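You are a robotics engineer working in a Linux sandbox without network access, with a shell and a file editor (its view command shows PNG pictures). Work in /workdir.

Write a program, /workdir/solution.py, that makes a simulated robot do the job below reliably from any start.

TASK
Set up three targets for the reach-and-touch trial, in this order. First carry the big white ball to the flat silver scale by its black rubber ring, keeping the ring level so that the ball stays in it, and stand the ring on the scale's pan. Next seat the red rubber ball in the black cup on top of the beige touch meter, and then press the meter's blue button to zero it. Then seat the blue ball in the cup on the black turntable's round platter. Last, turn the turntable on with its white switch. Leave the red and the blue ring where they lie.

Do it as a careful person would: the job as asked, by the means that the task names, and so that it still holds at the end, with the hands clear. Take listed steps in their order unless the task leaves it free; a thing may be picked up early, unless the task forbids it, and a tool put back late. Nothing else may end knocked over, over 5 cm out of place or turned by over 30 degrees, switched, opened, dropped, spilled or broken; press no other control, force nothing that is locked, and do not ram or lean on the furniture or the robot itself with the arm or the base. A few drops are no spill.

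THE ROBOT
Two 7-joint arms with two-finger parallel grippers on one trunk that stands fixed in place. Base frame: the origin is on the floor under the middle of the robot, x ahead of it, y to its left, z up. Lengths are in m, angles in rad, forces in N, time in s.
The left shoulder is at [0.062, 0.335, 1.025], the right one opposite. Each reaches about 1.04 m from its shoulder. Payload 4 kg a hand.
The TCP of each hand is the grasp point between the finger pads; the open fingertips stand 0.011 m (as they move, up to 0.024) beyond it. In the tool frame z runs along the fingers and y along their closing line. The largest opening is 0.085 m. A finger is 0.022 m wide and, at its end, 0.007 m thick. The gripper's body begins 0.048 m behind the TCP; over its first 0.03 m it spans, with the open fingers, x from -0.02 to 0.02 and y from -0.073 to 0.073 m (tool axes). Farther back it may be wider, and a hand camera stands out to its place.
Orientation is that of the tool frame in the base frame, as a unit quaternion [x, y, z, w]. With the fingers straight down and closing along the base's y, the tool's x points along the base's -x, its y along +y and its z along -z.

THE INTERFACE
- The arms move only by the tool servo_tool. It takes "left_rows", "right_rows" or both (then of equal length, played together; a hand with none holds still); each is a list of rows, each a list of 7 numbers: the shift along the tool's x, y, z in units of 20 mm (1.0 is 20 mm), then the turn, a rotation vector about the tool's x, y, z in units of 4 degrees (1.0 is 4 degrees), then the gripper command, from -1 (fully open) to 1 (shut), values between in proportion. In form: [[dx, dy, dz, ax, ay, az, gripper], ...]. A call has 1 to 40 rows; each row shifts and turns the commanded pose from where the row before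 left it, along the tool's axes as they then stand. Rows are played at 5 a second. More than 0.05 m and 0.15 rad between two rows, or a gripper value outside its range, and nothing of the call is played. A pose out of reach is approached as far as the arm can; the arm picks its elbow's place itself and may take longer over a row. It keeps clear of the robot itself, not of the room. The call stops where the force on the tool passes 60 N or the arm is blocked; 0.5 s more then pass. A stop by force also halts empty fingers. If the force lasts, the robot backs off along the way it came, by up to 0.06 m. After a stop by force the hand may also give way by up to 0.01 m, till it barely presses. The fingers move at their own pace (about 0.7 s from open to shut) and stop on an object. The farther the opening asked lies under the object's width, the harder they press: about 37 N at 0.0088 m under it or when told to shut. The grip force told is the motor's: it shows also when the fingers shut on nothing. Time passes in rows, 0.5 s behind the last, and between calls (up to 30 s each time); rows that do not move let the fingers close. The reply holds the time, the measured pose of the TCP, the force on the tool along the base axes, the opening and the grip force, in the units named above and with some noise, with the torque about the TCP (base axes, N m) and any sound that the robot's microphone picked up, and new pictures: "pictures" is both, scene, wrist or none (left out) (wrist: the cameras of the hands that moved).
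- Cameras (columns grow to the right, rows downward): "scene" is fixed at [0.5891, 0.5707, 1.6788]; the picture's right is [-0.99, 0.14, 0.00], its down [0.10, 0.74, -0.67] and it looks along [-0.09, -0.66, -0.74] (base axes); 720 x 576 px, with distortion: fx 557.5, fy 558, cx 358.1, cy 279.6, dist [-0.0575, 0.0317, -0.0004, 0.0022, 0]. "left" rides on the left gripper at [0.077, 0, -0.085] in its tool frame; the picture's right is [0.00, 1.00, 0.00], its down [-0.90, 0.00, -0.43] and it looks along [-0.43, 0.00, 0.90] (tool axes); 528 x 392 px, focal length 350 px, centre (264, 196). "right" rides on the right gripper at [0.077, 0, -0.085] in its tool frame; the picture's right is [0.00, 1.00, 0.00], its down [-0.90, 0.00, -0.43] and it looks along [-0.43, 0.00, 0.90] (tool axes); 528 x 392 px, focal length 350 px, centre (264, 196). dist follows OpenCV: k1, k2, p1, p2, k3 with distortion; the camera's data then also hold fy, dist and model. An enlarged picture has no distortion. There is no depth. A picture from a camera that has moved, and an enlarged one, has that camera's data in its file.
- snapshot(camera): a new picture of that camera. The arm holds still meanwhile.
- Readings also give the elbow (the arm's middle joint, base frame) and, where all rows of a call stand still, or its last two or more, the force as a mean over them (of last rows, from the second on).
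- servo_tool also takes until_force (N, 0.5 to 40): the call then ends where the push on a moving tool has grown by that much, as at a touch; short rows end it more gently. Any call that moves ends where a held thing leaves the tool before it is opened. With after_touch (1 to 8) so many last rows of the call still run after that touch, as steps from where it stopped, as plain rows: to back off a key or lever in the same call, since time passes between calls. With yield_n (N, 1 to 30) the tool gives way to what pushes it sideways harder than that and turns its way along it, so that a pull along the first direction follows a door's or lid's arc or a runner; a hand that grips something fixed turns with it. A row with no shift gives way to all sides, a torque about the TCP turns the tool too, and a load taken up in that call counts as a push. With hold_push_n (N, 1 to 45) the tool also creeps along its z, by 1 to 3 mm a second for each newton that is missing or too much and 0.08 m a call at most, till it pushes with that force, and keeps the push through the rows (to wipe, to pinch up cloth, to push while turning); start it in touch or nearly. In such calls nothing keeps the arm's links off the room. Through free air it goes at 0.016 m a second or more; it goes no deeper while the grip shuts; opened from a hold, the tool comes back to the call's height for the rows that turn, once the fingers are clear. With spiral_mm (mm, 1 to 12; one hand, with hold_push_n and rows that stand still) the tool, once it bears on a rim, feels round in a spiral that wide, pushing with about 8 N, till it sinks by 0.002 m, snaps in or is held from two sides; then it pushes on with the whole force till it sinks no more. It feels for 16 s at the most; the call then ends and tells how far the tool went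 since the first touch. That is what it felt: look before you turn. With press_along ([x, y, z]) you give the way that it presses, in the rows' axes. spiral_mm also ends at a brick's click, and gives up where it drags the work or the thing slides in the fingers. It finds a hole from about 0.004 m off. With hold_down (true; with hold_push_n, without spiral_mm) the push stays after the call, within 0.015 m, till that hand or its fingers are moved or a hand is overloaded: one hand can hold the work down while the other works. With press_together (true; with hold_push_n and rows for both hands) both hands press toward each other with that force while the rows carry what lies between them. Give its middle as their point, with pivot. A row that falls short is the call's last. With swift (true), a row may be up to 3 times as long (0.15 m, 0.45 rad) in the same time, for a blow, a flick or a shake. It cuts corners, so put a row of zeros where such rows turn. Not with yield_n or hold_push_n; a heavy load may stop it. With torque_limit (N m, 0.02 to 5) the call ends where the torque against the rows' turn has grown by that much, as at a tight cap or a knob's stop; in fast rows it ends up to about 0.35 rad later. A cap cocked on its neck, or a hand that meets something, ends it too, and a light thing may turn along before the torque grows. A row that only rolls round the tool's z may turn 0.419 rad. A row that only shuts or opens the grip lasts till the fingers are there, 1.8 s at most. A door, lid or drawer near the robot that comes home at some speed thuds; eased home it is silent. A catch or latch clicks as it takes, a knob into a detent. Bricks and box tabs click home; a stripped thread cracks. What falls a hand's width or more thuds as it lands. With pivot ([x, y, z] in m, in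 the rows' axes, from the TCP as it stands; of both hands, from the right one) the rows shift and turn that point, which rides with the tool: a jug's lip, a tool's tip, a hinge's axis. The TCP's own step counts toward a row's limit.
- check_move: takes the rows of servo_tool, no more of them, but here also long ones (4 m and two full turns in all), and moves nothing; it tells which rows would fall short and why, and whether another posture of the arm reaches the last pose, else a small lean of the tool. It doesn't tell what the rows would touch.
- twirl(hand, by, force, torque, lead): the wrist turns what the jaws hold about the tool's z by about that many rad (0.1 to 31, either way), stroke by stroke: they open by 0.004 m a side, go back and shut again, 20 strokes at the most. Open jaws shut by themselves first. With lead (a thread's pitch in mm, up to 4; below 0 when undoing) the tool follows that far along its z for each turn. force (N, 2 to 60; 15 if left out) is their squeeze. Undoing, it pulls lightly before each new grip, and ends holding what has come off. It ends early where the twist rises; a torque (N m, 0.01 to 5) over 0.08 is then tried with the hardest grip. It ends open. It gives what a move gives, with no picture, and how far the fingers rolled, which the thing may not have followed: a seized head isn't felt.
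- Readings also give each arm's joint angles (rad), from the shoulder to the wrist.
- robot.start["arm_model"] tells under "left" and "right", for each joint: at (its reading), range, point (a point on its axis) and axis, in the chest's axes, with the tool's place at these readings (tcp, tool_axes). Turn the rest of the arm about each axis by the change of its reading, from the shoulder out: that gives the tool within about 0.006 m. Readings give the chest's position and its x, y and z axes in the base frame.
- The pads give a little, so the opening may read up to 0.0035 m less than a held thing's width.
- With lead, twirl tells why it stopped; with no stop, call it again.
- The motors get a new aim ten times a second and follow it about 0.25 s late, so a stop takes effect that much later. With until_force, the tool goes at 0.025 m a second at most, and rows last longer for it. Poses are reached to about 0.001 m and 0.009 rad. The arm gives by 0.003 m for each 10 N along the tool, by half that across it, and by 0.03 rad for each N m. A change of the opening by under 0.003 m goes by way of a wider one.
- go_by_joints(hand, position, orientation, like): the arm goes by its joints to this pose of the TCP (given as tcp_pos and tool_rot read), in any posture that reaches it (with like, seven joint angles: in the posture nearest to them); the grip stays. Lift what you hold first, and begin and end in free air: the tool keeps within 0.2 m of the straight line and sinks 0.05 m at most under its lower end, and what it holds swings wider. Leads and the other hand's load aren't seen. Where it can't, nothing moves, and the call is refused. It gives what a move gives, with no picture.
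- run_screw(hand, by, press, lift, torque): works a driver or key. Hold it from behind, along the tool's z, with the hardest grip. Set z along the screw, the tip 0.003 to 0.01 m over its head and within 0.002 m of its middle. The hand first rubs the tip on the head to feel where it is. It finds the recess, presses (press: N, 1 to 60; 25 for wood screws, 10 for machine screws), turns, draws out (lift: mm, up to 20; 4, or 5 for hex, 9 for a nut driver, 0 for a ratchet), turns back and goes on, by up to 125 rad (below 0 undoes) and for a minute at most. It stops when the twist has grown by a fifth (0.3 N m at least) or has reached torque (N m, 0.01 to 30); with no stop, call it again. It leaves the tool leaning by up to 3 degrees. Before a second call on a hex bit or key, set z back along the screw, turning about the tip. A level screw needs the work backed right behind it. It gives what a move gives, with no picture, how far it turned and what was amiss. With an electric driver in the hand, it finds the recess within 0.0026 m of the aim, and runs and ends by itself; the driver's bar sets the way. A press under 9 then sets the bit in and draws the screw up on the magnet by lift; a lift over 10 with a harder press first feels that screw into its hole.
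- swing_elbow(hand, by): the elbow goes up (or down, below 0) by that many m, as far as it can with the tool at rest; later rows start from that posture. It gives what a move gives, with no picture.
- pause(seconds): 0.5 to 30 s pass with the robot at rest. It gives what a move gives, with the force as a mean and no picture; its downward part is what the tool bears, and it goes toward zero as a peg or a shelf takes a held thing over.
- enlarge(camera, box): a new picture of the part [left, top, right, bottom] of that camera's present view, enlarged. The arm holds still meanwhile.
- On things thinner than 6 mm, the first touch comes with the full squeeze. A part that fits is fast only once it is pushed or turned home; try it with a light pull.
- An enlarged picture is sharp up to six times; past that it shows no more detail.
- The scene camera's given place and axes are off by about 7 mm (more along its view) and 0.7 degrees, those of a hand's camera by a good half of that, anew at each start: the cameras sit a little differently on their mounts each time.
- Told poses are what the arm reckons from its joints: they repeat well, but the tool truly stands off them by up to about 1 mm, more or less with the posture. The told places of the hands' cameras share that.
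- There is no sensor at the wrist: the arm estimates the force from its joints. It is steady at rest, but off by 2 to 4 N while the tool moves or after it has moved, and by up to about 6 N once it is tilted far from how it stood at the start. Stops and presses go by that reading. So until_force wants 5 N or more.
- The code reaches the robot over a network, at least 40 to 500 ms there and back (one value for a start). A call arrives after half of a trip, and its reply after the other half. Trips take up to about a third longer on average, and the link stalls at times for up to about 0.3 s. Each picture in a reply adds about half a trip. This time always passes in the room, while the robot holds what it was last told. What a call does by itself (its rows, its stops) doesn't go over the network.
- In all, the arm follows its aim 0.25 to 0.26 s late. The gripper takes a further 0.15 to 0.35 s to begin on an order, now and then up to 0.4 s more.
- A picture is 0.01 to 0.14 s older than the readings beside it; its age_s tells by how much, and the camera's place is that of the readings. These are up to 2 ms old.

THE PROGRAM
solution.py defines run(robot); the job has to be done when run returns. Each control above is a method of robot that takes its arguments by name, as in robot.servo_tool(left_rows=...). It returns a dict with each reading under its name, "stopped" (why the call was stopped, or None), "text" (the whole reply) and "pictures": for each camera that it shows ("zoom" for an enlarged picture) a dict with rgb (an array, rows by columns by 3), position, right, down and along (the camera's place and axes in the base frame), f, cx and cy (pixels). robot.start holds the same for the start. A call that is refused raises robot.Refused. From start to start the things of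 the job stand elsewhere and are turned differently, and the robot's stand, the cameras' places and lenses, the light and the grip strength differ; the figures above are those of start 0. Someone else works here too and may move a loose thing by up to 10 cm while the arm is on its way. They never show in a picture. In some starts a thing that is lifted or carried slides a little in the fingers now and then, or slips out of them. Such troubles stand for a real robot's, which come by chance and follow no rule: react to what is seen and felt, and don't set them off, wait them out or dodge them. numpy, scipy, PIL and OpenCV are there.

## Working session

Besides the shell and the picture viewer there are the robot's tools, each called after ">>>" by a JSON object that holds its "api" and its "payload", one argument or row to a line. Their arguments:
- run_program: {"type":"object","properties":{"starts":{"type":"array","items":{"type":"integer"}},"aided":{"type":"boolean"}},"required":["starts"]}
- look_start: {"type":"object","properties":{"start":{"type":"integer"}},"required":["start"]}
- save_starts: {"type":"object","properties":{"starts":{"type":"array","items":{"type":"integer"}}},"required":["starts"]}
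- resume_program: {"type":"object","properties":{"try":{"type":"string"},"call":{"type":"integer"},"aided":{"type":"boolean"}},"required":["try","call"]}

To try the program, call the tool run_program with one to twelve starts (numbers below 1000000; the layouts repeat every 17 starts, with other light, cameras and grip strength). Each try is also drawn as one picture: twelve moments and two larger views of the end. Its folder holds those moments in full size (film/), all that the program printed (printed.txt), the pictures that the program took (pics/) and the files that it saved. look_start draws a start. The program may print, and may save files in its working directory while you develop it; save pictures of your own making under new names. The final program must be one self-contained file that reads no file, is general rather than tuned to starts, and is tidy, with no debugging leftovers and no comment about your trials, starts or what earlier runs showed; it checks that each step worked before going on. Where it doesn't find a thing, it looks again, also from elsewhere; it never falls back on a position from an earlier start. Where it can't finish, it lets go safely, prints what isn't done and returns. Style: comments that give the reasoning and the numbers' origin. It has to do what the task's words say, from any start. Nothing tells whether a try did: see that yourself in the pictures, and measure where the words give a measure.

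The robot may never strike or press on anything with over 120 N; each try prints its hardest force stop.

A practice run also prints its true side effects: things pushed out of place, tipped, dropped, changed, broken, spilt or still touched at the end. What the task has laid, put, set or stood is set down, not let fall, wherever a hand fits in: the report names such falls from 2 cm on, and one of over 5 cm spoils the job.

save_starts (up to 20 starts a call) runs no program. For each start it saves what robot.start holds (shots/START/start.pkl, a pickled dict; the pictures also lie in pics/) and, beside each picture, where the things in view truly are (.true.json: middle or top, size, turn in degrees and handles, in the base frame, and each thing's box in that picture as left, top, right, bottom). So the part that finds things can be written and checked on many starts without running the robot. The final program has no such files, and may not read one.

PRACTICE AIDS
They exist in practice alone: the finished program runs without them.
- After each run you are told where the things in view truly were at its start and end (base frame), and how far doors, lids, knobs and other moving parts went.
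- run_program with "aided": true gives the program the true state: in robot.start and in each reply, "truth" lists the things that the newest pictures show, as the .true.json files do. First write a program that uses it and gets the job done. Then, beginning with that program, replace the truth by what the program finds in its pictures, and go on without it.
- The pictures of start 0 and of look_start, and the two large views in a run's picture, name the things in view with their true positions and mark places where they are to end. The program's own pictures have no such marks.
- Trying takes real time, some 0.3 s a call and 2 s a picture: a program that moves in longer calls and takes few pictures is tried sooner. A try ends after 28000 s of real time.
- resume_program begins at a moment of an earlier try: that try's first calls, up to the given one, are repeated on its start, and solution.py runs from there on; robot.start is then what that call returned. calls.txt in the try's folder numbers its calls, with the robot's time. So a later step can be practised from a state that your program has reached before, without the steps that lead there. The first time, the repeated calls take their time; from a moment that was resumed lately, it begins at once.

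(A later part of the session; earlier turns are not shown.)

>>> {"api": "run_program", "payload": {
  "starts": [113,114,115,116,117,118,119,120,121,122,123,124],
  "aided": true
}}

```text
start 113: the program ran to its end; ended at 227 s after 117 calls; force stops 0; side effects: none; picture: runs/016_start113/film.png
truly, at the start (base frame, m): rubber ball ring middle [0.71, -0.27, 0.857], turned -90.0 degrees; bench scale pan top [0.488, 0.065, 0.868], turned -90.0 degrees; red ball middle [0.52, -0.23, 0.88], turned -90.0 degrees; touch meter seat top [0.76, -0.02, 0.917], turned -90.0 degrees; zero button middle [0.629, -0.065, 0.909], slid to -0.0 (shut 0.0, open 0.004); blue ball middle [0.48, 0.23, 0.878], turned -90.0 degrees; turntable cup top [0.775, 0.195, 0.914], turned -90.0 degrees; turntable switch middle [0.622, 0.32, 0.905], turned to -25.0 degrees (shut -25.0, open 25.0); bench scale tare button middle [0.384, 0.01, 0.869], slid to -0.0 (shut 0.0, open 0.002); rubber ball ring middle [0.48, 0.23, 0.857], turned -90.0 degrees; bench scale middle [0.47, 0.065, 0.859], turned -90.0 degrees; speed dial middle [0.628, 0.17, 0.91], turned to -50.0 degrees (shut -50.0, open 50.0); touch meter switch middle [0.633, 0.028, 0.91], turned to 25.0 degrees (shut -25.0, open 25.0)
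truly, at the end (base frame, m): rubber ball ring middle [0.487, 0.067, 0.875], turned -65.0 degrees; bench scale pan top [0.488, 0.065, 0.868], turned -90.0 degrees; red ball middle [0.76, -0.02, 0.947], turned -79.0 degrees; touch meter seat top [0.76, -0.02, 0.917], turned -90.0 degrees; zero button middle [0.629, -0.065, 0.909], slid to -0.0 (shut 0.0, open 0.004); blue ball middle [0.82, 0.24, 0.941], turned 1.0 degrees; turntable cup top [0.82, 0.238, 0.914], turned -2.0 degrees; turntable switch middle [0.632, 0.32, 0.905], turned to 25.0 degrees (shut -25.0, open 25.0); roll timer switch middle [0.723, 0.505, 0.9], turned to -25.0 degrees (shut -25.0, open 25.0); reset button middle [0.73, 0.435, 0.899], slid to -0.0 (shut 0.0, open 0.004); touch probe middle [0.46, 0.574, 0.86], turned -90.0 degrees; wooden ball middle [0.652, 0.649, 0.879], turned -90.0 degrees; rubber ball ring middle [0.52, -0.23, 0.857], turned -90.0 degrees; rubber ball ring middle [0.48, 0.23, 0.857], turned -90.0 degrees; speed dial middle [0.628, 0.17, 0.91], turned to -50.0 degrees (shut -50.0, open 50.0); turntable platter middle [0.783, 0.24, 0.906], turned to 807.6 degrees (shut 0.0, open 360.0)
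truly, parts that move: zero button slides from 0 (shut) to 4 (open) mm: -0 at the start, -0 to 4 on the way, -0 at the end; turntable switch turns from -25 (shut) to 25 (open) degrees: -25 at the start, -25 to 25 on the way, 25 at the end; bench scale tare button slides from 0 (shut) to 2 (open) mm: -0 at the start, -0 to -0 on the way, -0 at the end; speed dial turns from -50 (shut) to 50 (open) degrees: -50 at the start, -50 to -50 on the way, -50 at the end; touch meter switch turns from -25 (shut) to 25 (open) degrees: 25 at the start, 25 to 25 on the way, 25 at the end; turntable platter turns from 0 (shut) to 360 (open) degrees: 0 at the start, -0.6 to 807.6 on the way, 807.6 at the end; touch meter cup slides from -1 (shut) to 6 (open) mm: 0 at the start, 0 to 2.6 on the way, 0.8 at the end; reset button slides from 0 (shut) to 4 (open) mm: -0 at the start, -0 to -0 on the way, -0 at the end

start 114: the program ran to its end; ended at 233 s after 118 calls; force stops 0; side effects: none; picture: runs/016_start114/film.png
truly, at the start (base frame, m): rubber ball ring middle [0.76, -0.27, 0.857], turned -90.0 degrees; bench scale pan top [0.538, 0.016, 0.868], turned -90.0 degrees; red ball middle [0.57, -0.23, 0.88], turned -90.0 degrees; touch meter seat top [0.81, -0.02, 0.917], turned -90.0 degrees; zero button middle [0.679, -0.065, 0.909], slid to -0.0 (shut 0.0, open 0.004); blue ball middle [0.53, 0.23, 0.878], turned -90.0 degrees; turntable cup top [0.825, 0.195, 0.914], turned -90.0 degrees; turntable switch middle [0.672, 0.32, 0.905], turned to -25.0 degrees (shut -25.0, open 25.0); bench scale tare button middle [0.434, -0.039, 0.869], slid to -0.0 (shut 0.0, open 0.002); rubber ball ring middle [0.53, 0.23, 0.857], turned -90.0 degrees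; bench scale middle [0.52, 0.016, 0.859], turned -90.0 degrees; speed dial middle [0.678, 0.17, 0.91], turned to -50.0 degrees (shut -50.0, open 50.0)
truly, at the end (base frame, m): rubber ball ring middle [0.539, 0.02, 0.875], turned -74.0 degrees; bench scale pan top [0.538, 0.016, 0.868], turned -90.0 degrees; red ball middle [0.809, -0.021, 0.947], turned -79.0 degrees; touch meter seat top [0.81, -0.02, 0.917], turned -90.0 degrees; zero button middle [0.679, -0.065, 0.909], slid to -0.0 (shut 0.0, open 0.004); blue ball middle [0.865, 0.223, 0.941], turned -22.0 degrees; turntable cup top [0.866, 0.222, 0.914], turned -24.0 degrees; turntable switch middle [0.682, 0.32, 0.905], turned to 25.0 degrees (shut -25.0, open 25.0); touch probe middle [0.51, 0.525, 0.86], turned -90.0 degrees; roll timer switch middle [0.773, 0.505, 0.9], turned to -25.0 degrees (shut -25.0, open 25.0); reset button middle [0.78, 0.435, 0.899], slid to -0.0 (shut 0.0, open 0.004); rubber ball ring middle [0.57, -0.23, 0.857], turned -90.0 degrees; rubber ball ring middle [0.53, 0.23, 0.857], turned -90.0 degrees; speed dial middle [0.678, 0.17, 0.91], turned to -50.0 degrees (shut -50.0, open 50.0); turntable platter middle [0.832, 0.237, 0.906], turned to 786.1 degrees (shut 0.0, open 360.0)
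truly, parts that move: zero button slides from 0 (shut) to 4 (open) mm: -0 at the start, -0 to 4 on the way, -0 at the end; turntable switch turns from -25 (shut) to 25 (open) degrees: -25 at the start, -25 to 25 on the way, 25 at the end; bench scale tare button slides from 0 (shut) to 2 (open) mm: -0 at the start, -0 to -0 on the way, -0 at the end; speed dial turns from -50 (shut) to 50 (open) degrees: -50 at the start, -50 to -50 on the way, -50 at the end; touch meter switch turns from -25 (shut) to 25 (open) degrees: 25 at the start, 25 to 25 on the way, 25 at the end; turntable platter turns from 0 (shut) to 360 (open) degrees: 0 at the start, 0 to 786.1 on the way, 786.1 at the end; touch meter cup slides from -1 (shut) to 6 (open) mm: 0 at the start, 0 to 2.4 on the way, 0.8 at the end; reset button slides from 0 (shut) to 4 (open) mm: -0 at the start, -0 to -0 on the way, -0 at the end

start 115: the program ran to its end; ended at 288 s after 121 calls; force stops 0; side effects: none; picture: runs/016_start115/film.png
truly, at the start (base frame, m): rubber ball ring middle [0.71, -0.27, 0.857], turned -90.0 degrees; bench scale pan top [0.419, -0.02, 0.868], turned -90.0 degrees; red ball middle [0.52, -0.23, 0.88], turned -90.0 degrees; touch meter seat top [0.76, -0.02, 0.917], turned -90.0 degrees; zero button middle [0.629, -0.065, 0.909], slid to -0.0 (shut 0.0, open 0.004); blue ball middle [0.48, 0.23, 0.878], turned -90.0 degrees; turntable cup top [0.775, 0.195, 0.914], turned -90.0 degrees; turntable switch middle [0.622, 0.32, 0.905], turned to -25.0 degrees (shut -25.0, open 25.0); rubber ball ring middle [0.52, -0.23, 0.857], turned -90.0 degrees; bench scale tare button middle [0.315, -0.075, 0.869], slid to -0.0 (shut 0.0, open 0.002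); bench scale middle [0.401, -0.02, 0.859], turned -90.0 degrees; rubber ball ring middle [0.48, 0.23, 0.857], turned -90.0 degrees; touch meter switch middle [0.633, 0.028, 0.91], turned to 25.0 degrees (shut -25.0, open 25.0); white ball middle [0.71, -0.27, 0.902], turned -90.0 degrees; speed dial middle [0.628, 0.17, 0.91], turned to -50.0 degrees (shut -50.0, open 50.0); touch meter cup middle [0.76, -0.02, 0.92], slid to 0.0 (shut -0.001, open 0.006)
truly, at the end (base frame, m): rubber ball ring middle [0.419, -0.02, 0.875], turned -50.0 degrees; red ball middle [0.76, -0.02, 0.947], turned -79.0 degrees; touch meter seat top [0.76, -0.02, 0.917], turned -90.0 degrees; blue ball middle [0.732, 0.247, 0.941], turned 173.0 degrees; turntable cup top [0.731, 0.247, 0.914], turned 171.0 degrees; turntable switch middle [0.632, 0.32, 0.905], turned to 25.0 degrees (shut -25.0, open 25.0); roll timer switch middle [0.723, 0.505, 0.9], turned to -25.0 degrees (shut -25.0, open 25.0); reset button middle [0.73, 0.435, 0.899], slid to -0.0 (shut 0.0, open 0.004); touch probe middle [0.391, 0.489, 0.86], turned -90.0 degrees; rubber ball ring middle [0.52, -0.23, 0.857], turned -90.0 degrees; rubber ball ring middle [0.48, 0.23, 0.857], turned -90.0 degrees; speed dial middle [0.628, 0.17, 0.91], turned to -50.0 degrees (shut -50.0, open 50.0); turntable platter middle [0.767, 0.241, 0.906], turned to 980.6 degrees (shut 0.0, open 360.0)
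truly, parts that move: zero button slides from 0 (shut) to 4 (open) mm: -0 at the start, -0 to 4 on the way, -0 at the end; turntable switch turns from -25 (shut) to 25 (open) degrees: -25 at the start, -25 to 25 on the way, 25 at the end; bench scale tare button slides from 0 (shut) to 2 (open) mm: -0 at the start, -0 to -0 on the way, -0 at the end; touch meter switch turns from -25 (shut) to 25 (open) degrees: 25 at the start, 25 to 25 on the way, 25 at the end; speed dial turns from -50 (shut) to 50 (open) degrees: -50 at the start, -50 to -50 on the way, -50 at the end; touch meter cup slides from -1 (shut) to 6 (open) mm: 0 at the start, 0 to 1.8 on the way, 0.8 at the end; turntable platter turns from 0 (shut) to 360 (open) degrees: 0 at the start, -0.4 to 980.6 on the way, 980.6 at the end; reset button slides from 0 (shut) to 4 (open) mm: -0 at the start, -0 to -0 on the way, -0 at the end

start 116: the program ran to its end; ended at 291 s after 131 calls; force stops 0; side effects: none; picture: runs/016_start116/film.png
truly, at the start (base frame, m): rubber ball ring middle [0.66, -0.27, 0.857], turned -90.0 degrees; bench scale pan top [0.438, -0.056, 0.868], turned -90.0 degrees; red ball middle [0.47, -0.23, 0.88], turned -90.0 degrees; touch meter seat top [0.71, -0.02, 0.917], turned -90.0 degrees; zero button middle [0.579, -0.065, 0.909], slid to -0.0 (shut 0.0, open 0.004); blue ball middle [0.43, 0.23, 0.878], turned -90.0 degrees; turntable cup top [0.725, 0.195, 0.914], turned -90.0 degrees; turntable switch middle [0.572, 0.32, 0.905], turned to -25.0 degrees (shut -25.0, open 25.0); rubber ball ring middle [0.43, 0.23, 0.857], turned -90.0 degrees; speed dial middle [0.578, 0.17, 0.91], turned to -50.0 degrees (shut -50.0, open 50.0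); touch meter switch middle [0.583, 0.028, 0.91], turned to 25.0 degrees (shut -25.0, open 25.0); bench scale middle [0.42, -0.056, 0.859], turned -90.0 degrees
truly, at the end (base frame, m): rubber ball ring middle [0.439, -0.055, 0.875], turned -65.0 degrees; red ball middle [0.71, -0.02, 0.947], turned -63.0 degrees; touch meter seat top [0.71, -0.02, 0.917], turned -90.0 degrees; zero button middle [0.579, -0.065, 0.909], slid to -0.0 (shut 0.0, open 0.004); blue ball middle [0.718, 0.285, 0.941], turned 162.0 degrees; turntable cup top [0.718, 0.284, 0.914], turned 99.0 degrees; turntable switch middle [0.582, 0.32, 0.905], turned to 25.0 degrees (shut -25.0, open 25.0); reset button middle [0.68, 0.435, 0.899], slid to -0.0 (shut 0.0, open 0.004); roll timer switch middle [0.673, 0.505, 0.9], turned to -25.0 degrees (shut -25.0, open 25.0); touch probe middle [0.41, 0.453, 0.86], turned -90.0 degrees; turntable platter middle [0.724, 0.247, 0.906], turned to 908.8 degrees (shut 0.0, open 360.0); speed dial middle [0.578, 0.17, 0.91], turned to -50.0 degrees (shut -50.0, open 50.0); rubber ball ring middle [0.47, -0.23, 0.857], turned -90.0 degrees; rubber ball ring middle [0.43, 0.23, 0.857], turned -90.0 degrees
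truly, parts that move: zero button slides from 0 (shut) to 4 (open) mm: -0 at the start, -0 to 3.6 on the way, -0 at the end; turntable switch turns from -25 (shut) to 25 (open) degrees: -25 at the start, -25 to 25 on the way, 25 at the end; speed dial turns from -50 (shut) to 50 (open) degrees: -50 at the start, -50 to -50 on the way, -50 at the end; touch meter switch turns from -25 (shut) to 25 (open) degrees: 25 at the start, 25 to 25 on the way, 25 at the end; turntable platter turns from 0 (shut) to 360 (open) degrees: 0 at the start, 0 to 908.8 on the way, 908.8 at the end; touch meter cup slides from -1 (shut) to 6 (open) mm: 0 at the start, 0 to 2.2 on the way, 0.8 at the end; bench scale tare button slides from 0 (shut) to 2 (open) mm: -0 at the start, -0 to -0 on the way, -0 at the end; roll timer switch turns from -25 (shut) to 25 (open) degrees: -25 at the start, -25 to -25 on the way, -25 at the end

start 117: the program ran to its end; ended at 255 s after 122 calls; force stops 0; side effects: none; picture: runs/016_start117/film.png
truly, at the start (base frame, m): rubber ball ring middle [0.66, -0.32, 0.857], turned -90.0 degrees; bench scale pan top [0.438, -0.116, 0.868], turned -90.0 degrees; red ball middle [0.47, -0.28, 0.88], turned -90.0 degrees; touch meter seat top [0.71, -0.07, 0.917], turned -90.0 degrees; zero button middle [0.579, -0.115, 0.909], slid to -0.0 (shut 0.0, open 0.004); blue ball middle [0.43, 0.18, 0.878], turned -90.0 degrees; turntable cup top [0.725, 0.145, 0.914], turned -90.0 degrees; turntable switch middle [0.572, 0.27, 0.905], turned to -25.0 degrees (shut -25.0, open 25.0); bench scale tare button middle [0.334, -0.171, 0.869], slid to -0.0 (shut 0.0, open 0.002); bench scale middle [0.42, -0.116, 0.859], turned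 -90.0 degrees; rubber ball ring middle [0.47, -0.28, 0.857], turned -90.0 degrees; touch meter switch middle [0.583, -0.022, 0.91], turned to 25.0 degrees (shut -25.0, open 25.0); rubber ball ring middle [0.43, 0.18, 0.857], turned -90.0 degrees; white ball middle [0.66, -0.32, 0.902], turned -90.0 degrees; speed dial middle [0.578, 0.12, 0.91], turned to -50.0 degrees (shut -50.0, open 50.0); touch meter cup middle [0.71, -0.07, 0.92], slid to 0.0 (shut -0.001, open 0.006)
truly, at the end (base frame, m): rubber ball ring middle [0.44, -0.114, 0.875], turned -70.0 degrees; red ball middle [0.71, -0.07, 0.947], turned -45.0 degrees; touch meter seat top [0.71, -0.07, 0.917], turned -90.0 degrees; zero button middle [0.579, -0.115, 0.909], slid to -0.0 (shut 0.0, open 0.004); blue ball middle [0.746, 0.232, 0.941], turned 109.0 degrees; turntable cup top [0.749, 0.228, 0.914], turned 57.0 degrees; turntable switch middle [0.582, 0.27, 0.905], turned to 25.0 degrees (shut -25.0, open 25.0); roll timer switch middle [0.673, 0.455, 0.9], turned to -25.0 degrees (shut -25.0, open 25.0); reset button middle [0.68, 0.385, 0.899], slid to -0.0 (shut 0.0, open 0.004); touch probe middle [0.41, 0.393, 0.86], turned -90.0 degrees; rubber ball ring middle [0.47, -0.28, 0.857], turned -90.0 degrees; turntable platter middle [0.729, 0.196, 0.906], turned to 867.3 degrees (shut 0.0, open 360.0); speed dial middle [0.578, 0.12, 0.91], turned to -50.0 degrees (shut -50.0, open 50.0); rubber ball ring middle [0.43, 0.18, 0.857], turned -90.0 degrees; white ball middle [0.44, -0.114, 0.92], turned -72.0 degrees
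truly, parts that move: zero button slides from 0 (shut) to 4 (open) mm: -0 at the start, -0 to 4 on the way, -0 at the end; turntable switch turns from -25 (shut) to 25 (open) degrees: -25 at the start, -25 to 25 on the way, 25 at the end; bench scale tare button slides from 0 (shut) to 2 (open) mm: -0 at the start, -0 to -0 on the way, -0 at the end; touch meter switch turns from -25 (shut) to 25 (open) degrees: 25 at the start, 25 to 25 on the way, 25 at the end; speed dial turns from -50 (shut) to 50 (open) degrees: -50 at the start, -50 to -50 on the way, -50 at the end; touch meter cup slides from -1 (shut) to 6 (open) mm: 0 at the start, 0 to 2.3 on the way, 0.8 at the end; turntable platter turns from 0 (shut) to 360 (open) degrees: 0 at the start, -0.2 to 867.3 on the way, 867.3 at the end; reset button slides from 0 (shut) to 4 (open) mm: -0 at the start, -0 to -0 on the way, -0 at the end

start 118: the program ran to its end; ended at 252 s after 120 calls; force stops 0; side effects: none; picture: runs/016_start118/film.png
truly, at the start (base frame, m): rubber ball ring middle [0.71, -0.27, 0.857], turned -90.0 degrees; bench scale pan top [0.488, -0.083, 0.868], turned -90.0 degrees; red ball middle [0.52, -0.23, 0.88], turned -90.0 degrees; touch meter seat top [0.76, -0.02, 0.917], turned -90.0 degrees; zero button middle [0.629, -0.065, 0.909], slid to -0.0 (shut 0.0, open 0.004); blue ball middle [0.48, 0.23, 0.878], turned -90.0 degrees; turntable cup top [0.775, 0.195, 0.914], turned -90.0 degrees; turntable switch middle [0.622, 0.32, 0.905], turned to -25.0 degrees (shut -25.0, open 25.0); bench scale tare button middle [0.384, -0.138, 0.869], slid to -0.0 (shut 0.0, open 0.002); bench scale middle [0.47, -0.083, 0.859], turned -90.0 degrees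; rubber ball ring middle [0.52, -0.23, 0.857], turned -90.0 degrees; touch meter switch middle [0.633, 0.028, 0.91], turned to 25.0 degrees (shut -25.0, open 25.0); white ball middle [0.71, -0.27, 0.902], turned -90.0 degrees; rubber ball ring middle [0.48, 0.23, 0.857], turned -90.0 degrees; touch meter cup middle [0.76, -0.02, 0.92], slid to 0.0 (shut -0.001, open 0.006); speed dial middle [0.628, 0.17, 0.91], turned to -50.0 degrees (shut -50.0, open 50.0)
truly, at the end (base frame, m): rubber ball ring middle [0.488, -0.081, 0.875], turned -76.0 degrees; red ball middle [0.762, -0.02, 0.947], turned -109.0 degrees; touch meter seat top [0.76, -0.02, 0.917], turned -90.0 degrees; zero button middle [0.629, -0.065, 0.909], slid to -0.0 (shut 0.0, open 0.004); blue ball middle [0.815, 0.261, 0.941], turned 34.0 degrees; turntable cup top [0.814, 0.263, 0.914], turned 31.0 degrees; turntable switch middle [0.632, 0.32, 0.905], turned to 25.0 degrees (shut -25.0, open 25.0); touch probe middle [0.46, 0.426, 0.86], turned -90.0 degrees; roll timer switch middle [0.723, 0.505, 0.9], turned to -25.0 degrees (shut -25.0, open 25.0); reset button middle [0.73, 0.435, 0.899], slid to -0.0 (shut 0.0, open 0.004); rubber ball ring middle [0.52, -0.23, 0.857], turned -90.0 degrees; rubber ball ring middle [0.48, 0.23, 0.857], turned -90.0 degrees; speed dial middle [0.628, 0.17, 0.91], turned to -50.0 degrees (shut -50.0, open 50.0); turntable platter middle [0.782, 0.244, 0.906], turned to 840.8 degrees (shut 0.0, open 360.0); white ball middle [0.488, -0.081, 0.92], turned -67.0 degrees
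truly, parts that move: zero button slides from 0 (shut) to 4 (open) mm: -0 at the start, -0 to 3.7 on the way, -0 at the end; turntable switch turns from -25 (shut) to 25 (open) degrees: -25 at the start, -25 to 25 on the way, 25 at the end; bench scale tare button slides from 0 (shut) to 2 (open) mm: -0 at the start, -0 to -0 on the way, -0 at the end; touch meter switch turns from -25 (shut) to 25 (open) degrees: 25 at the start, 25 to 25 on the way, 25 at the end; touch meter cup slides from -1 (shut) to 6 (open) mm: 0 at the start, 0 to 2.1 on the way, 0.8 at the end; speed dial turns from -50 (shut) to 50 (open) degrees: -50 at the start, -50 to -50 on the way, -50 at the end; turntable platter turns from 0 (shut) to 360 (open) degrees: 0 at the start, -0.9 to 840.8 on the way, 840.8 at the end; reset button slides from 0 (shut) to 4 (open) mm: -0 at the start, -0 to -0 on the way, -0 at the end

start 119: the program ran to its end; ended at 232 s after 117 calls; force stops 0; side effects: none; picture: runs/016_start119/film.png
truly, at the start (base frame, m): rubber ball ring middle [0.76, -0.32, 0.857], turned -90.0 degrees; bench scale pan top [0.538, -0.103, 0.868], turned -90.0 degrees; red ball middle [0.57, -0.28, 0.88], turned -90.0 degrees; touch meter seat top [0.81, -0.07, 0.917], turned -90.0 degrees; zero button middle [0.679, -0.115, 0.909], slid to -0.0 (shut 0.0, open 0.004); blue ball middle [0.53, 0.18, 0.878], turned -90.0 degrees; turntable cup top [0.825, 0.145, 0.914], turned -90.0 degrees; turntable switch middle [0.672, 0.27, 0.905], turned to -25.0 degrees (shut -25.0, open 25.0); rubber ball ring middle [0.53, 0.18, 0.857], turned -90.0 degrees; bench scale middle [0.52, -0.103, 0.859], turned -90.0 degrees; bench scale tare button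 middle [0.434, -0.158, 0.869], slid to -0.0 (shut 0.0, open 0.002); speed dial middle [0.678, 0.12, 0.91], turned to -50.0 degrees (shut -50.0, open 50.0); touch meter switch middle [0.683, -0.022, 0.91], turned to 25.0 degrees (shut -25.0, open 25.0)
truly, at the end (base frame, m): rubber ball ring middle [0.541, -0.102, 0.875], turned -75.0 degrees; red ball middle [0.811, -0.07, 0.947], turned -76.0 degrees; touch meter seat top [0.81, -0.07, 0.917], turned -90.0 degrees; zero button middle [0.679, -0.115, 0.909], slid to -0.0 (shut 0.0, open 0.004); blue ball middle [0.858, 0.222, 0.941], turned 43.0 degrees; turntable cup top [0.86, 0.219, 0.914], turned 40.0 degrees; turntable switch middle [0.682, 0.27, 0.905], turned to 25.0 degrees (shut -25.0, open 25.0); touch probe middle [0.51, 0.406, 0.86], turned -90.0 degrees; roll timer switch middle [0.773, 0.455, 0.9], turned to -25.0 degrees (shut -25.0, open 25.0); rubber ball ring middle [0.57, -0.28, 0.857], turned -90.0 degrees; reset button middle [0.78, 0.385, 0.899], slid to -0.0 (shut 0.0, open 0.004); rubber ball ring middle [0.53, 0.18, 0.857], turned -90.0 degrees; white ball middle [0.541, -0.102, 0.92], turned -76.0 degrees; bench scale tare button middle [0.434, -0.158, 0.869], slid to -0.0 (shut 0.0, open 0.002); speed dial middle [0.678, 0.12, 0.91], turned to -50.0 degrees (shut -50.0, open 50.0)
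truly, parts that move: zero button slides from 0 (shut) to 4 (open) mm: -0 at the start, -0 to 4 on the way, -0 at the end; turntable switch turns from -25 (shut) to 25 (open) degrees: -25 at the start, -25 to 25 on the way, 25 at the end; bench scale tare button slides from 0 (shut) to 2 (open) mm: -0 at the start, -0 to -0 on the way, -0 at the end; speed dial turns from -50 (shut) to 50 (open) degrees: -50 at the start, -50 to -50 on the way, -50 at the end; touch meter switch turns from -25 (shut) to 25 (open) degrees: 25 at the start, 25 to 25 on the way, 25 at the end; turntable platter turns from 0 (shut) to 360 (open) degrees: 0 at the start, 0 to 633.2 on the way, 633.2 at the end; touch meter cup slides from -1 (shut) to 6 (open) mm: 0 at the start, 0 to 2.4 on the way, 0.8 at the end; reset button slides from 0 (shut) to 4 (open) mm: -0 at the start, -0 to -0 on the way, -0 at the end

start 120: the program ran to its end; ended at 252 s after 121 calls; force stops 0; side effects: none; picture: runs/016_start120/film.png
truly, at the start (base frame, m): rubber ball ring middle [0.71, -0.27, 0.857], turned -90.0 degrees; bench scale pan top [0.488, 0.068, 0.868], turned -90.0 degrees; red ball middle [0.52, -0.23, 0.88], turned -90.0 degrees; touch meter seat top [0.76, -0.02, 0.917], turned -90.0 degrees; zero button middle [0.629, -0.065, 0.909], slid to -0.0 (shut 0.0, open 0.004); blue ball middle [0.48, 0.23, 0.878], turned -90.0 degrees; turntable cup top [0.775, 0.195, 0.914], turned -90.0 degrees; turntable switch middle [0.622, 0.32, 0.905], turned to -25.0 degrees (shut -25.0, open 25.0); rubber ball ring middle [0.48, 0.23, 0.857], turned -90.0 degrees; bench scale tare button middle [0.384, 0.013, 0.869], slid to -0.0 (shut 0.0, open 0.002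); bench scale middle [0.47, 0.068, 0.859], turned -90.0 degrees; speed dial middle [0.628, 0.17, 0.91], turned to -50.0 degrees (shut -50.0, open 50.0)
truly, at the end (base frame, m): rubber ball ring middle [0.488, 0.07, 0.875], turned -65.0 degrees; red ball middle [0.76, -0.021, 0.947], turned -78.0 degrees; touch meter seat top [0.76, -0.02, 0.917], turned -90.0 degrees; zero button middle [0.629, -0.065, 0.909], slid to -0.0 (shut 0.0, open 0.004); blue ball middle [0.796, 0.28, 0.941], turned 63.0 degrees; turntable cup top [0.797, 0.279, 0.914], turned 61.0 degrees; turntable switch middle [0.632, 0.32, 0.905], turned to 25.0 degrees (shut -25.0, open 25.0); roll timer switch middle [0.723, 0.505, 0.9], turned to -25.0 degrees (shut -25.0, open 25.0); reset button middle [0.73, 0.435, 0.899], slid to -0.0 (shut 0.0, open 0.004); rubber ball ring middle [0.52, -0.23, 0.857], turned -90.0 degrees; speed dial middle [0.628, 0.17, 0.91], turned to -50.0 degrees (shut -50.0, open 50.0); turntable platter middle [0.779, 0.247, 0.906], turned to 871.2 degrees (shut 0.0, open 360.0); white ball middle [0.488, 0.07, 0.92], turned -67.0 degrees
truly, parts that move: zero button slides from 0 (shut) to 4 (open) mm: -0 at the start, -0 to 4 on the way, -0 at the end; turntable switch turns from -25 (shut) to 25 (open) degrees: -25 at the start, -25 to 25 on the way, 25 at the end; bench scale tare button slides from 0 (shut) to 2 (open) mm: -0 at the start, -0 to -0 on the way, -0 at the end; speed dial turns from -50 (shut) to 50 (open) degrees: -50 at the start, -50 to -50 on the way, -50 at the end; touch meter switch turns from -25 (shut) to 25 (open) degrees: 25 at the start, 25 to 25 on the way, 25 at the end; turntable platter turns from 0 (shut) to 360 (open) degrees: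 0 at the start, 0 to 871.2 on the way, 871.2 at the end; touch meter cup slides from -1 (shut) to 6 (open) mm: 0 at the start, 0 to 2.1 on the way, 0.8 at the end; reset button slides from 0 (shut) to 4 (open) mm: -0 at the start, -0 to -0 on the way, -0 at the end

start 121: the program ran to its end; ended at 251 s after 117 calls; force stops 0; side effects: none; picture: runs/016_start121/film.png
truly, at the start (base frame, m): rubber ball ring middle [0.66, -0.37, 0.857], turned -90.0 degrees; bench scale pan top [0.438, -0.075, 0.868], turned -90.0 degrees; red ball middle [0.47, -0.33, 0.88], turned -90.0 degrees; touch meter seat top [0.71, -0.12, 0.917], turned -90.0 degrees; zero button middle [0.579, -0.165, 0.909], slid to -0.0 (shut 0.0, open 0.004); blue ball middle [0.43, 0.13, 0.878], turned -90.0 degrees; turntable cup top [0.725, 0.095, 0.914], turned -90.0 degrees; turntable switch middle [0.572, 0.22, 0.905], turned to -25.0 degrees (shut -25.0, open 25.0); rubber ball ring middle [0.43, 0.13, 0.857], turned -90.0 degrees; speed dial middle [0.578, 0.07, 0.91], turned to -50.0 degrees (shut -50.0, open 50.0); bench scale middle [0.42, -0.075, 0.859], turned -90.0 degrees; bench scale tare button middle [0.334, -0.13, 0.869], slid to -0.0 (shut 0.0, open 0.002); touch meter switch middle [0.583, -0.072, 0.91], turned to 25.0 degrees (shut -25.0, open 25.0); turntable platter middle [0.725, 0.132, 0.906], turned to 0.0 degrees (shut 0.0, open 360.0)
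truly, at the end (base frame, m): rubber ball ring middle [0.439, -0.072, 0.875], turned -55.0 degrees; bench scale pan top [0.438, -0.075, 0.868], turned -90.0 degrees; red ball middle [0.71, -0.12, 0.947], turned -43.0 degrees; touch meter seat top [0.71, -0.12, 0.917], turned -90.0 degrees; zero button middle [0.579, -0.165, 0.909], slid to -0.0 (shut 0.0, open 0.004); blue ball middle [0.763, 0.166, 0.941], turned 54.0 degrees; turntable cup top [0.764, 0.162, 0.914], turned 30.0 degrees; turntable switch middle [0.582, 0.22, 0.905], turned to 25.0 degrees (shut -25.0, open 25.0); roll timer switch middle [0.673, 0.405, 0.9], turned to -25.0 degrees (shut -25.0, open 25.0); wooden ball middle [0.602, 0.549, 0.879], turned -90.0 degrees; reset button middle [0.68, 0.335, 0.899], slid to -0.0 (shut 0.0, open 0.004); touch probe middle [0.41, 0.434, 0.86], turned -90.0 degrees; rubber ball ring middle [0.47, -0.33, 0.857], turned -90.0 degrees; steel ball middle [0.678, 0.625, 0.874], turned -90.0 degrees; ball tray middle [0.64, 0.625, 0.863], turned -90.0 degrees; orange ball middle [0.678, 0.701, 0.874], turned -90.0 degrees
truly, parts that move: zero button slides from 0 (shut) to 4 (open) mm: -0 at the start, -0 to 3.6 on the way, -0 at the end; turntable switch turns from -25 (shut) to 25 (open) degrees: -25 at the start, -25 to 25 on the way, 25 at the end; speed dial turns from -50 (shut) to 50 (open) degrees: -50 at the start, -50 to -50 on the way, -50 at the end; bench scale tare button slides from 0 (shut) to 2 (open) mm: -0 at the start, -0 to -0 on the way, -0 at the end; touch meter switch turns from -25 (shut) to 25 (open) degrees: 25 at the start, 25 to 25 on the way, 25 at the end; turntable platter turns from 0 (shut) to 360 (open) degrees: 0 at the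 start, 0 to 642.3 on the way, 642.3 at the end; reset button slides from 0 (shut) to 4 (open) mm: -0 at the start, -0 to -0 on the way, -0 at the end; touch meter cup slides from -1 (shut) to 6 (open) mm: 0 at the start, 0 to 2.1 on the way, 0.8 at the end

start 122: the program ran to its end; ended at 254 s after 131 calls; force stops 0; side effects: none; picture: runs/016_start122/film.png
truly, at the start (base frame, m): rubber ball ring middle [0.66, -0.27, 0.857], turned -90.0 degrees; bench scale pan top [0.438, 0.014, 0.868], turned -90.0 degrees; red ball middle [0.47, -0.23, 0.88], turned -90.0 degrees; touch meter seat top [0.71, -0.02, 0.917], turned -90.0 degrees; zero button middle [0.579, -0.065, 0.909], slid to -0.0 (shut 0.0, open 0.004); blue ball middle [0.43, 0.23, 0.878], turned -90.0 degrees; turntable cup top [0.725, 0.195, 0.914], turned -90.0 degrees; turntable switch middle [0.572, 0.32, 0.905], turned to -25.0 degrees (shut -25.0, open 25.0); rubber ball ring middle [0.43, 0.23, 0.857], turned -90.0 degrees; speed dial middle [0.578, 0.17, 0.91], turned to -50.0 degrees (shut -50.0, open 50.0); touch meter switch middle [0.583, 0.028, 0.91], turned to 25.0 degrees (shut -25.0, open 25.0); bench scale middle [0.42, 0.014, 0.859], turned -90.0 degrees; bench scale tare button middle [0.334, -0.041, 0.869], slid to -0.0 (shut 0.0, open 0.002); turntable platter middle [0.725, 0.232, 0.906], turned to 0.0 degrees (shut 0.0, open 360.0)
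truly, at the end (base frame, m): rubber ball ring middle [0.44, 0.015, 0.875], turned -55.0 degrees; red ball middle [0.71, -0.02, 0.947], turned -63.0 degrees; touch meter seat top [0.71, -0.02, 0.917], turned -90.0 degrees; zero button middle [0.579, -0.065, 0.909], slid to -0.0 (shut 0.0, open 0.004); blue ball middle [0.769, 0.238, 0.941], turned 61.0 degrees; turntable cup top [0.77, 0.239, 0.914], turned -2.0 degrees; turntable switch middle [0.582, 0.32, 0.905], turned to 25.0 degrees (shut -25.0, open 25.0); reset button middle [0.68, 0.435, 0.899], slid to -0.0 (shut 0.0, open 0.004); roll timer switch middle [0.673, 0.505, 0.9], turned to -25.0 degrees (shut -25.0, open 25.0); touch probe middle [0.41, 0.523, 0.86], turned -90.0 degrees; speed dial middle [0.578, 0.17, 0.91], turned to -50.0 degrees (shut -50.0, open 50.0); turntable platter middle [0.733, 0.24, 0.906], turned to 808.4 degrees (shut 0.0, open 360.0); rubber ball ring middle [0.47, -0.23, 0.857], turned -90.0 degrees
truly, parts that move: zero button slides from 0 (shut) to 4 (open) mm: -0 at the start, -0 to 4 on the way, -0 at the end; turntable switch turns from -25 (shut) to 25 (open) degrees: -25 at the start, -25 to 25 on the way, 25 at the end; speed dial turns from -50 (shut) to 50 (open) degrees: -50 at the start, -50 to -50 on the way, -50 at the end; touch meter switch turns from -25 (shut) to 25 (open) degrees: 25 at the start, 25 to 25 on the way, 25 at the end; bench scale tare button slides from 0 (shut) to 2 (open) mm: -0 at the start, -0 to -0 on the way, -0 at the end; turntable platter turns from 0 (shut) to 360 (open) degrees: 0 at the start, 0 to 808.4 on the way, 808.4 at the end; touch meter cup slides from -1 (shut) to 6 (open) mm: 0 at the start, 0 to 0.8 on the way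, 0.8 at the end; roll timer switch turns from -25 (shut) to 25 (open) degrees: -25 at the start, -25 to -25 on the way, -25 at the end

start 123: the program ran to its end; ended at 313 s after 175 calls; force stops 0; side effects: none; picture: runs/016_start123/film.png
truly, at the start (base frame, m): rubber ball ring middle [0.71, -0.32, 0.857], turned -90.0 degrees; bench scale pan top [0.488, -0.14, 0.868], turned -90.0 degrees; red ball middle [0.52, -0.28, 0.88], turned -90.0 degrees; touch meter seat top [0.76, -0.07, 0.917], turned -90.0 degrees; zero button middle [0.629, -0.115, 0.909], slid to -0.0 (shut 0.0, open 0.004); blue ball middle [0.48, 0.18, 0.878], turned -90.0 degrees; turntable cup top [0.775, 0.145, 0.914], turned -90.0 degrees; turntable switch middle [0.622, 0.27, 0.905], turned to -25.0 degrees (shut -25.0, open 25.0); rubber ball ring middle [0.48, 0.18, 0.857], turned -90.0 degrees; speed dial middle [0.628, 0.12, 0.91], turned to -50.0 degrees (shut -50.0, open 50.0); touch meter switch middle [0.633, -0.022, 0.91], turned to 25.0 degrees (shut -25.0, open 25.0)
truly, at the end (base frame, m): rubber ball ring middle [0.72, -0.286, 0.857], turned -91.0 degrees; bench scale pan top [0.488, -0.14, 0.868], turned -90.0 degrees; red ball middle [0.52, -0.28, 0.88], turned -90.0 degrees; touch meter seat top [0.76, -0.07, 0.917], turned -90.0 degrees; zero button middle [0.629, -0.115, 0.909], slid to -0.0 (shut 0.0, open 0.004); blue ball middle [0.48, 0.18, 0.878], turned -90.0 degrees; turntable cup top [0.775, 0.145, 0.914], turned -90.0 degrees; turntable switch middle [0.622, 0.27, 0.905], turned to -25.0 degrees (shut -25.0, open 25.0); white ball middle [0.72, -0.286, 0.902], turned -67.0 degrees; rubber ball ring middle [0.52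, -0.28, 0.857], turned -90.0 degrees; touch meter cup middle [0.76, -0.07, 0.92], slid to 0.0 (shut -0.001, open 0.006); touch meter switch middle [0.633, -0.022, 0.91], turned to 25.0 degrees (shut -25.0, open 25.0); speed dial middle [0.628, 0.12, 0.91], turned to -50.0 degrees (shut -50.0, open 50.0); rubber ball ring middle [0.48, 0.18, 0.857], turned -90.0 degrees; bench scale middle [0.47, -0.14, 0.859], turned -90.0 degrees; bench scale tare button middle [0.384, -0.195, 0.869], slid to -0.0 (shut 0.0, open 0.002)
truly, parts that move: zero button slides from 0 (shut) to 4 (open) mm: -0 at the start, -0 to -0 on the way, -0 at the end; turntable switch turns from -25 (shut) to 25 (open) degrees: -25 at the start, -25 to -25 on the way, -25 at the end; speed dial turns from -50 (shut) to 50 (open) degrees: -50 at the start, -50 to -50 on the way, -50 at the end; touch meter switch turns from -25 (shut) to 25 (open) degrees: 25 at the start, 25 to 25 on the way, 25 at the end; turntable platter turns from 0 (shut) to 360 (open) degrees: 0 at the start, 0 to 0 on the way, 0 at the end; touch meter cup slides from -1 (shut) to 6 (open) mm: 0 at the start, 0 to 0 on the way, 0 at the end; reset button slides from 0 (shut) to 4 (open) mm: -0 at the start, -0 to -0 on the way, -0 at the end; roll timer switch turns from -25 (shut) to 25 (open) degrees: -25 at the start, -25 to -25 on the way, -25 at the end
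Trying to stand the white ball's ring on the scale: the right hand was stopped: stopped in row 7 (right hand): the held thing left the tool; the commanded pose is now the measured one
Trying to stand the white ball's ring on the scale: the fingers get no hold on the ring
Trying to stand the white ball's ring on the scale: the fingers get no hold on the ring
Trying to stand the white ball's ring on the scale: the fingers get no hold on the ring
Not done: stand the white ball's ring on the scale; seat the red ball on the meter; zero the meter; seat the blue ball on the turntable; switch the turntable on

start 124: the program ran to its end; ended at 280 s after 131 calls; force stops 0; side effects: none; picture: runs/016_start124/film.png
truly, at the start (base frame, m): rubber ball ring middle [0.66, -0.27, 0.857], turned -90.0 degrees; bench scale pan top [0.438, 0.086, 0.868], turned -90.0 degrees; red ball middle [0.47, -0.23, 0.88], turned -90.0 degrees; touch meter seat top [0.71, -0.02, 0.917], turned -90.0 degrees; zero button middle [0.579, -0.065, 0.909], slid to -0.0 (shut 0.0, open 0.004); blue ball middle [0.43, 0.23, 0.878], turned -90.0 degrees; turntable cup top [0.725, 0.195, 0.914], turned -90.0 degrees; turntable switch middle [0.572, 0.32, 0.905], turned to -25.0 degrees (shut -25.0, open 25.0); bench scale tare button middle [0.334, 0.031, 0.869], slid to -0.0 (shut 0.0, open 0.002); rubber ball ring middle [0.47, -0.23, 0.857], turned -90.0 degrees; bench scale middle [0.42, 0.086, 0.859], turned -90.0 degrees; touch meter switch middle [0.583, 0.028, 0.91], turned to 25.0 degrees (shut -25.0, open 25.0); rubber ball ring middle [0.43, 0.23, 0.857], turned -90.0 degrees; speed dial middle [0.578, 0.17, 0.91], turned to -50.0 degrees (shut -50.0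, open 50.0); white ball middle [0.66, -0.27, 0.902], turned -90.0 degrees
truly, at the end (base frame, m): rubber ball ring middle [0.441, 0.087, 0.875], turned -55.0 degrees; red ball middle [0.71, -0.02, 0.947], turned -93.0 degrees; touch meter seat top [0.71, -0.02, 0.917], turned -90.0 degrees; zero button middle [0.579, -0.065, 0.909], slid to -0.0 (shut 0.0, open 0.004); blue ball middle [0.766, 0.264, 0.941], turned 72.0 degrees; turntable cup top [0.766, 0.258, 0.914], turned 24.0 degrees; turntable switch middle [0.582, 0.32, 0.905], turned to 25.0 degrees (shut -25.0, open 25.0); reset button middle [0.68, 0.435, 0.899], slid to -0.0 (shut 0.0, open 0.004); turntable platter middle [0.732, 0.243, 0.906], turned to 833.6 degrees (shut 0.0, open 360.0); speed dial middle [0.578, 0.17, 0.91], turned to -50.0 degrees (shut -50.0, open 50.0); touch probe middle [0.41, 0.595, 0.86], turned -90.0 degrees; rubber ball ring middle [0.47, -0.23, 0.857], turned -90.0 degrees; rubber ball ring middle [0.43, 0.23, 0.857], turned -90.0 degrees; white ball middle [0.441, 0.087, 0.92], turned -52.0 degrees
truly, parts that move: zero button slides from 0 (shut) to 4 (open) mm: -0 at the start, -0 to 3.7 on the way, -0 at the end; turntable switch turns from -25 (shut) to 25 (open) degrees: -25 at the start, -25 to 25 on the way, 25 at the end; bench scale tare button slides from 0 (shut) to 2 (open) mm: -0 at the start, -0 to -0 on the way, -0 at the end; touch meter switch turns from -25 (shut) to 25 (open) degrees: 25 at the start, 25 to 25 on the way, 25 at the end; speed dial turns from -50 (shut) to 50 (open) degrees: -50 at the start, -50 to -50 on the way, -50 at the end; turntable platter turns from 0 (shut) to 360 (open) degrees: 0 at the start, 0 to 833.6 on the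 way, 833.6 at the end; touch meter cup slides from -1 (shut) to 6 (open) mm: 0 at the start, 0 to 1 on the way, 0.8 at the end; reset button slides from 0 (shut) to 4 (open) mm: -0 at the start, -0 to -0 on the way, -0 at the end
```

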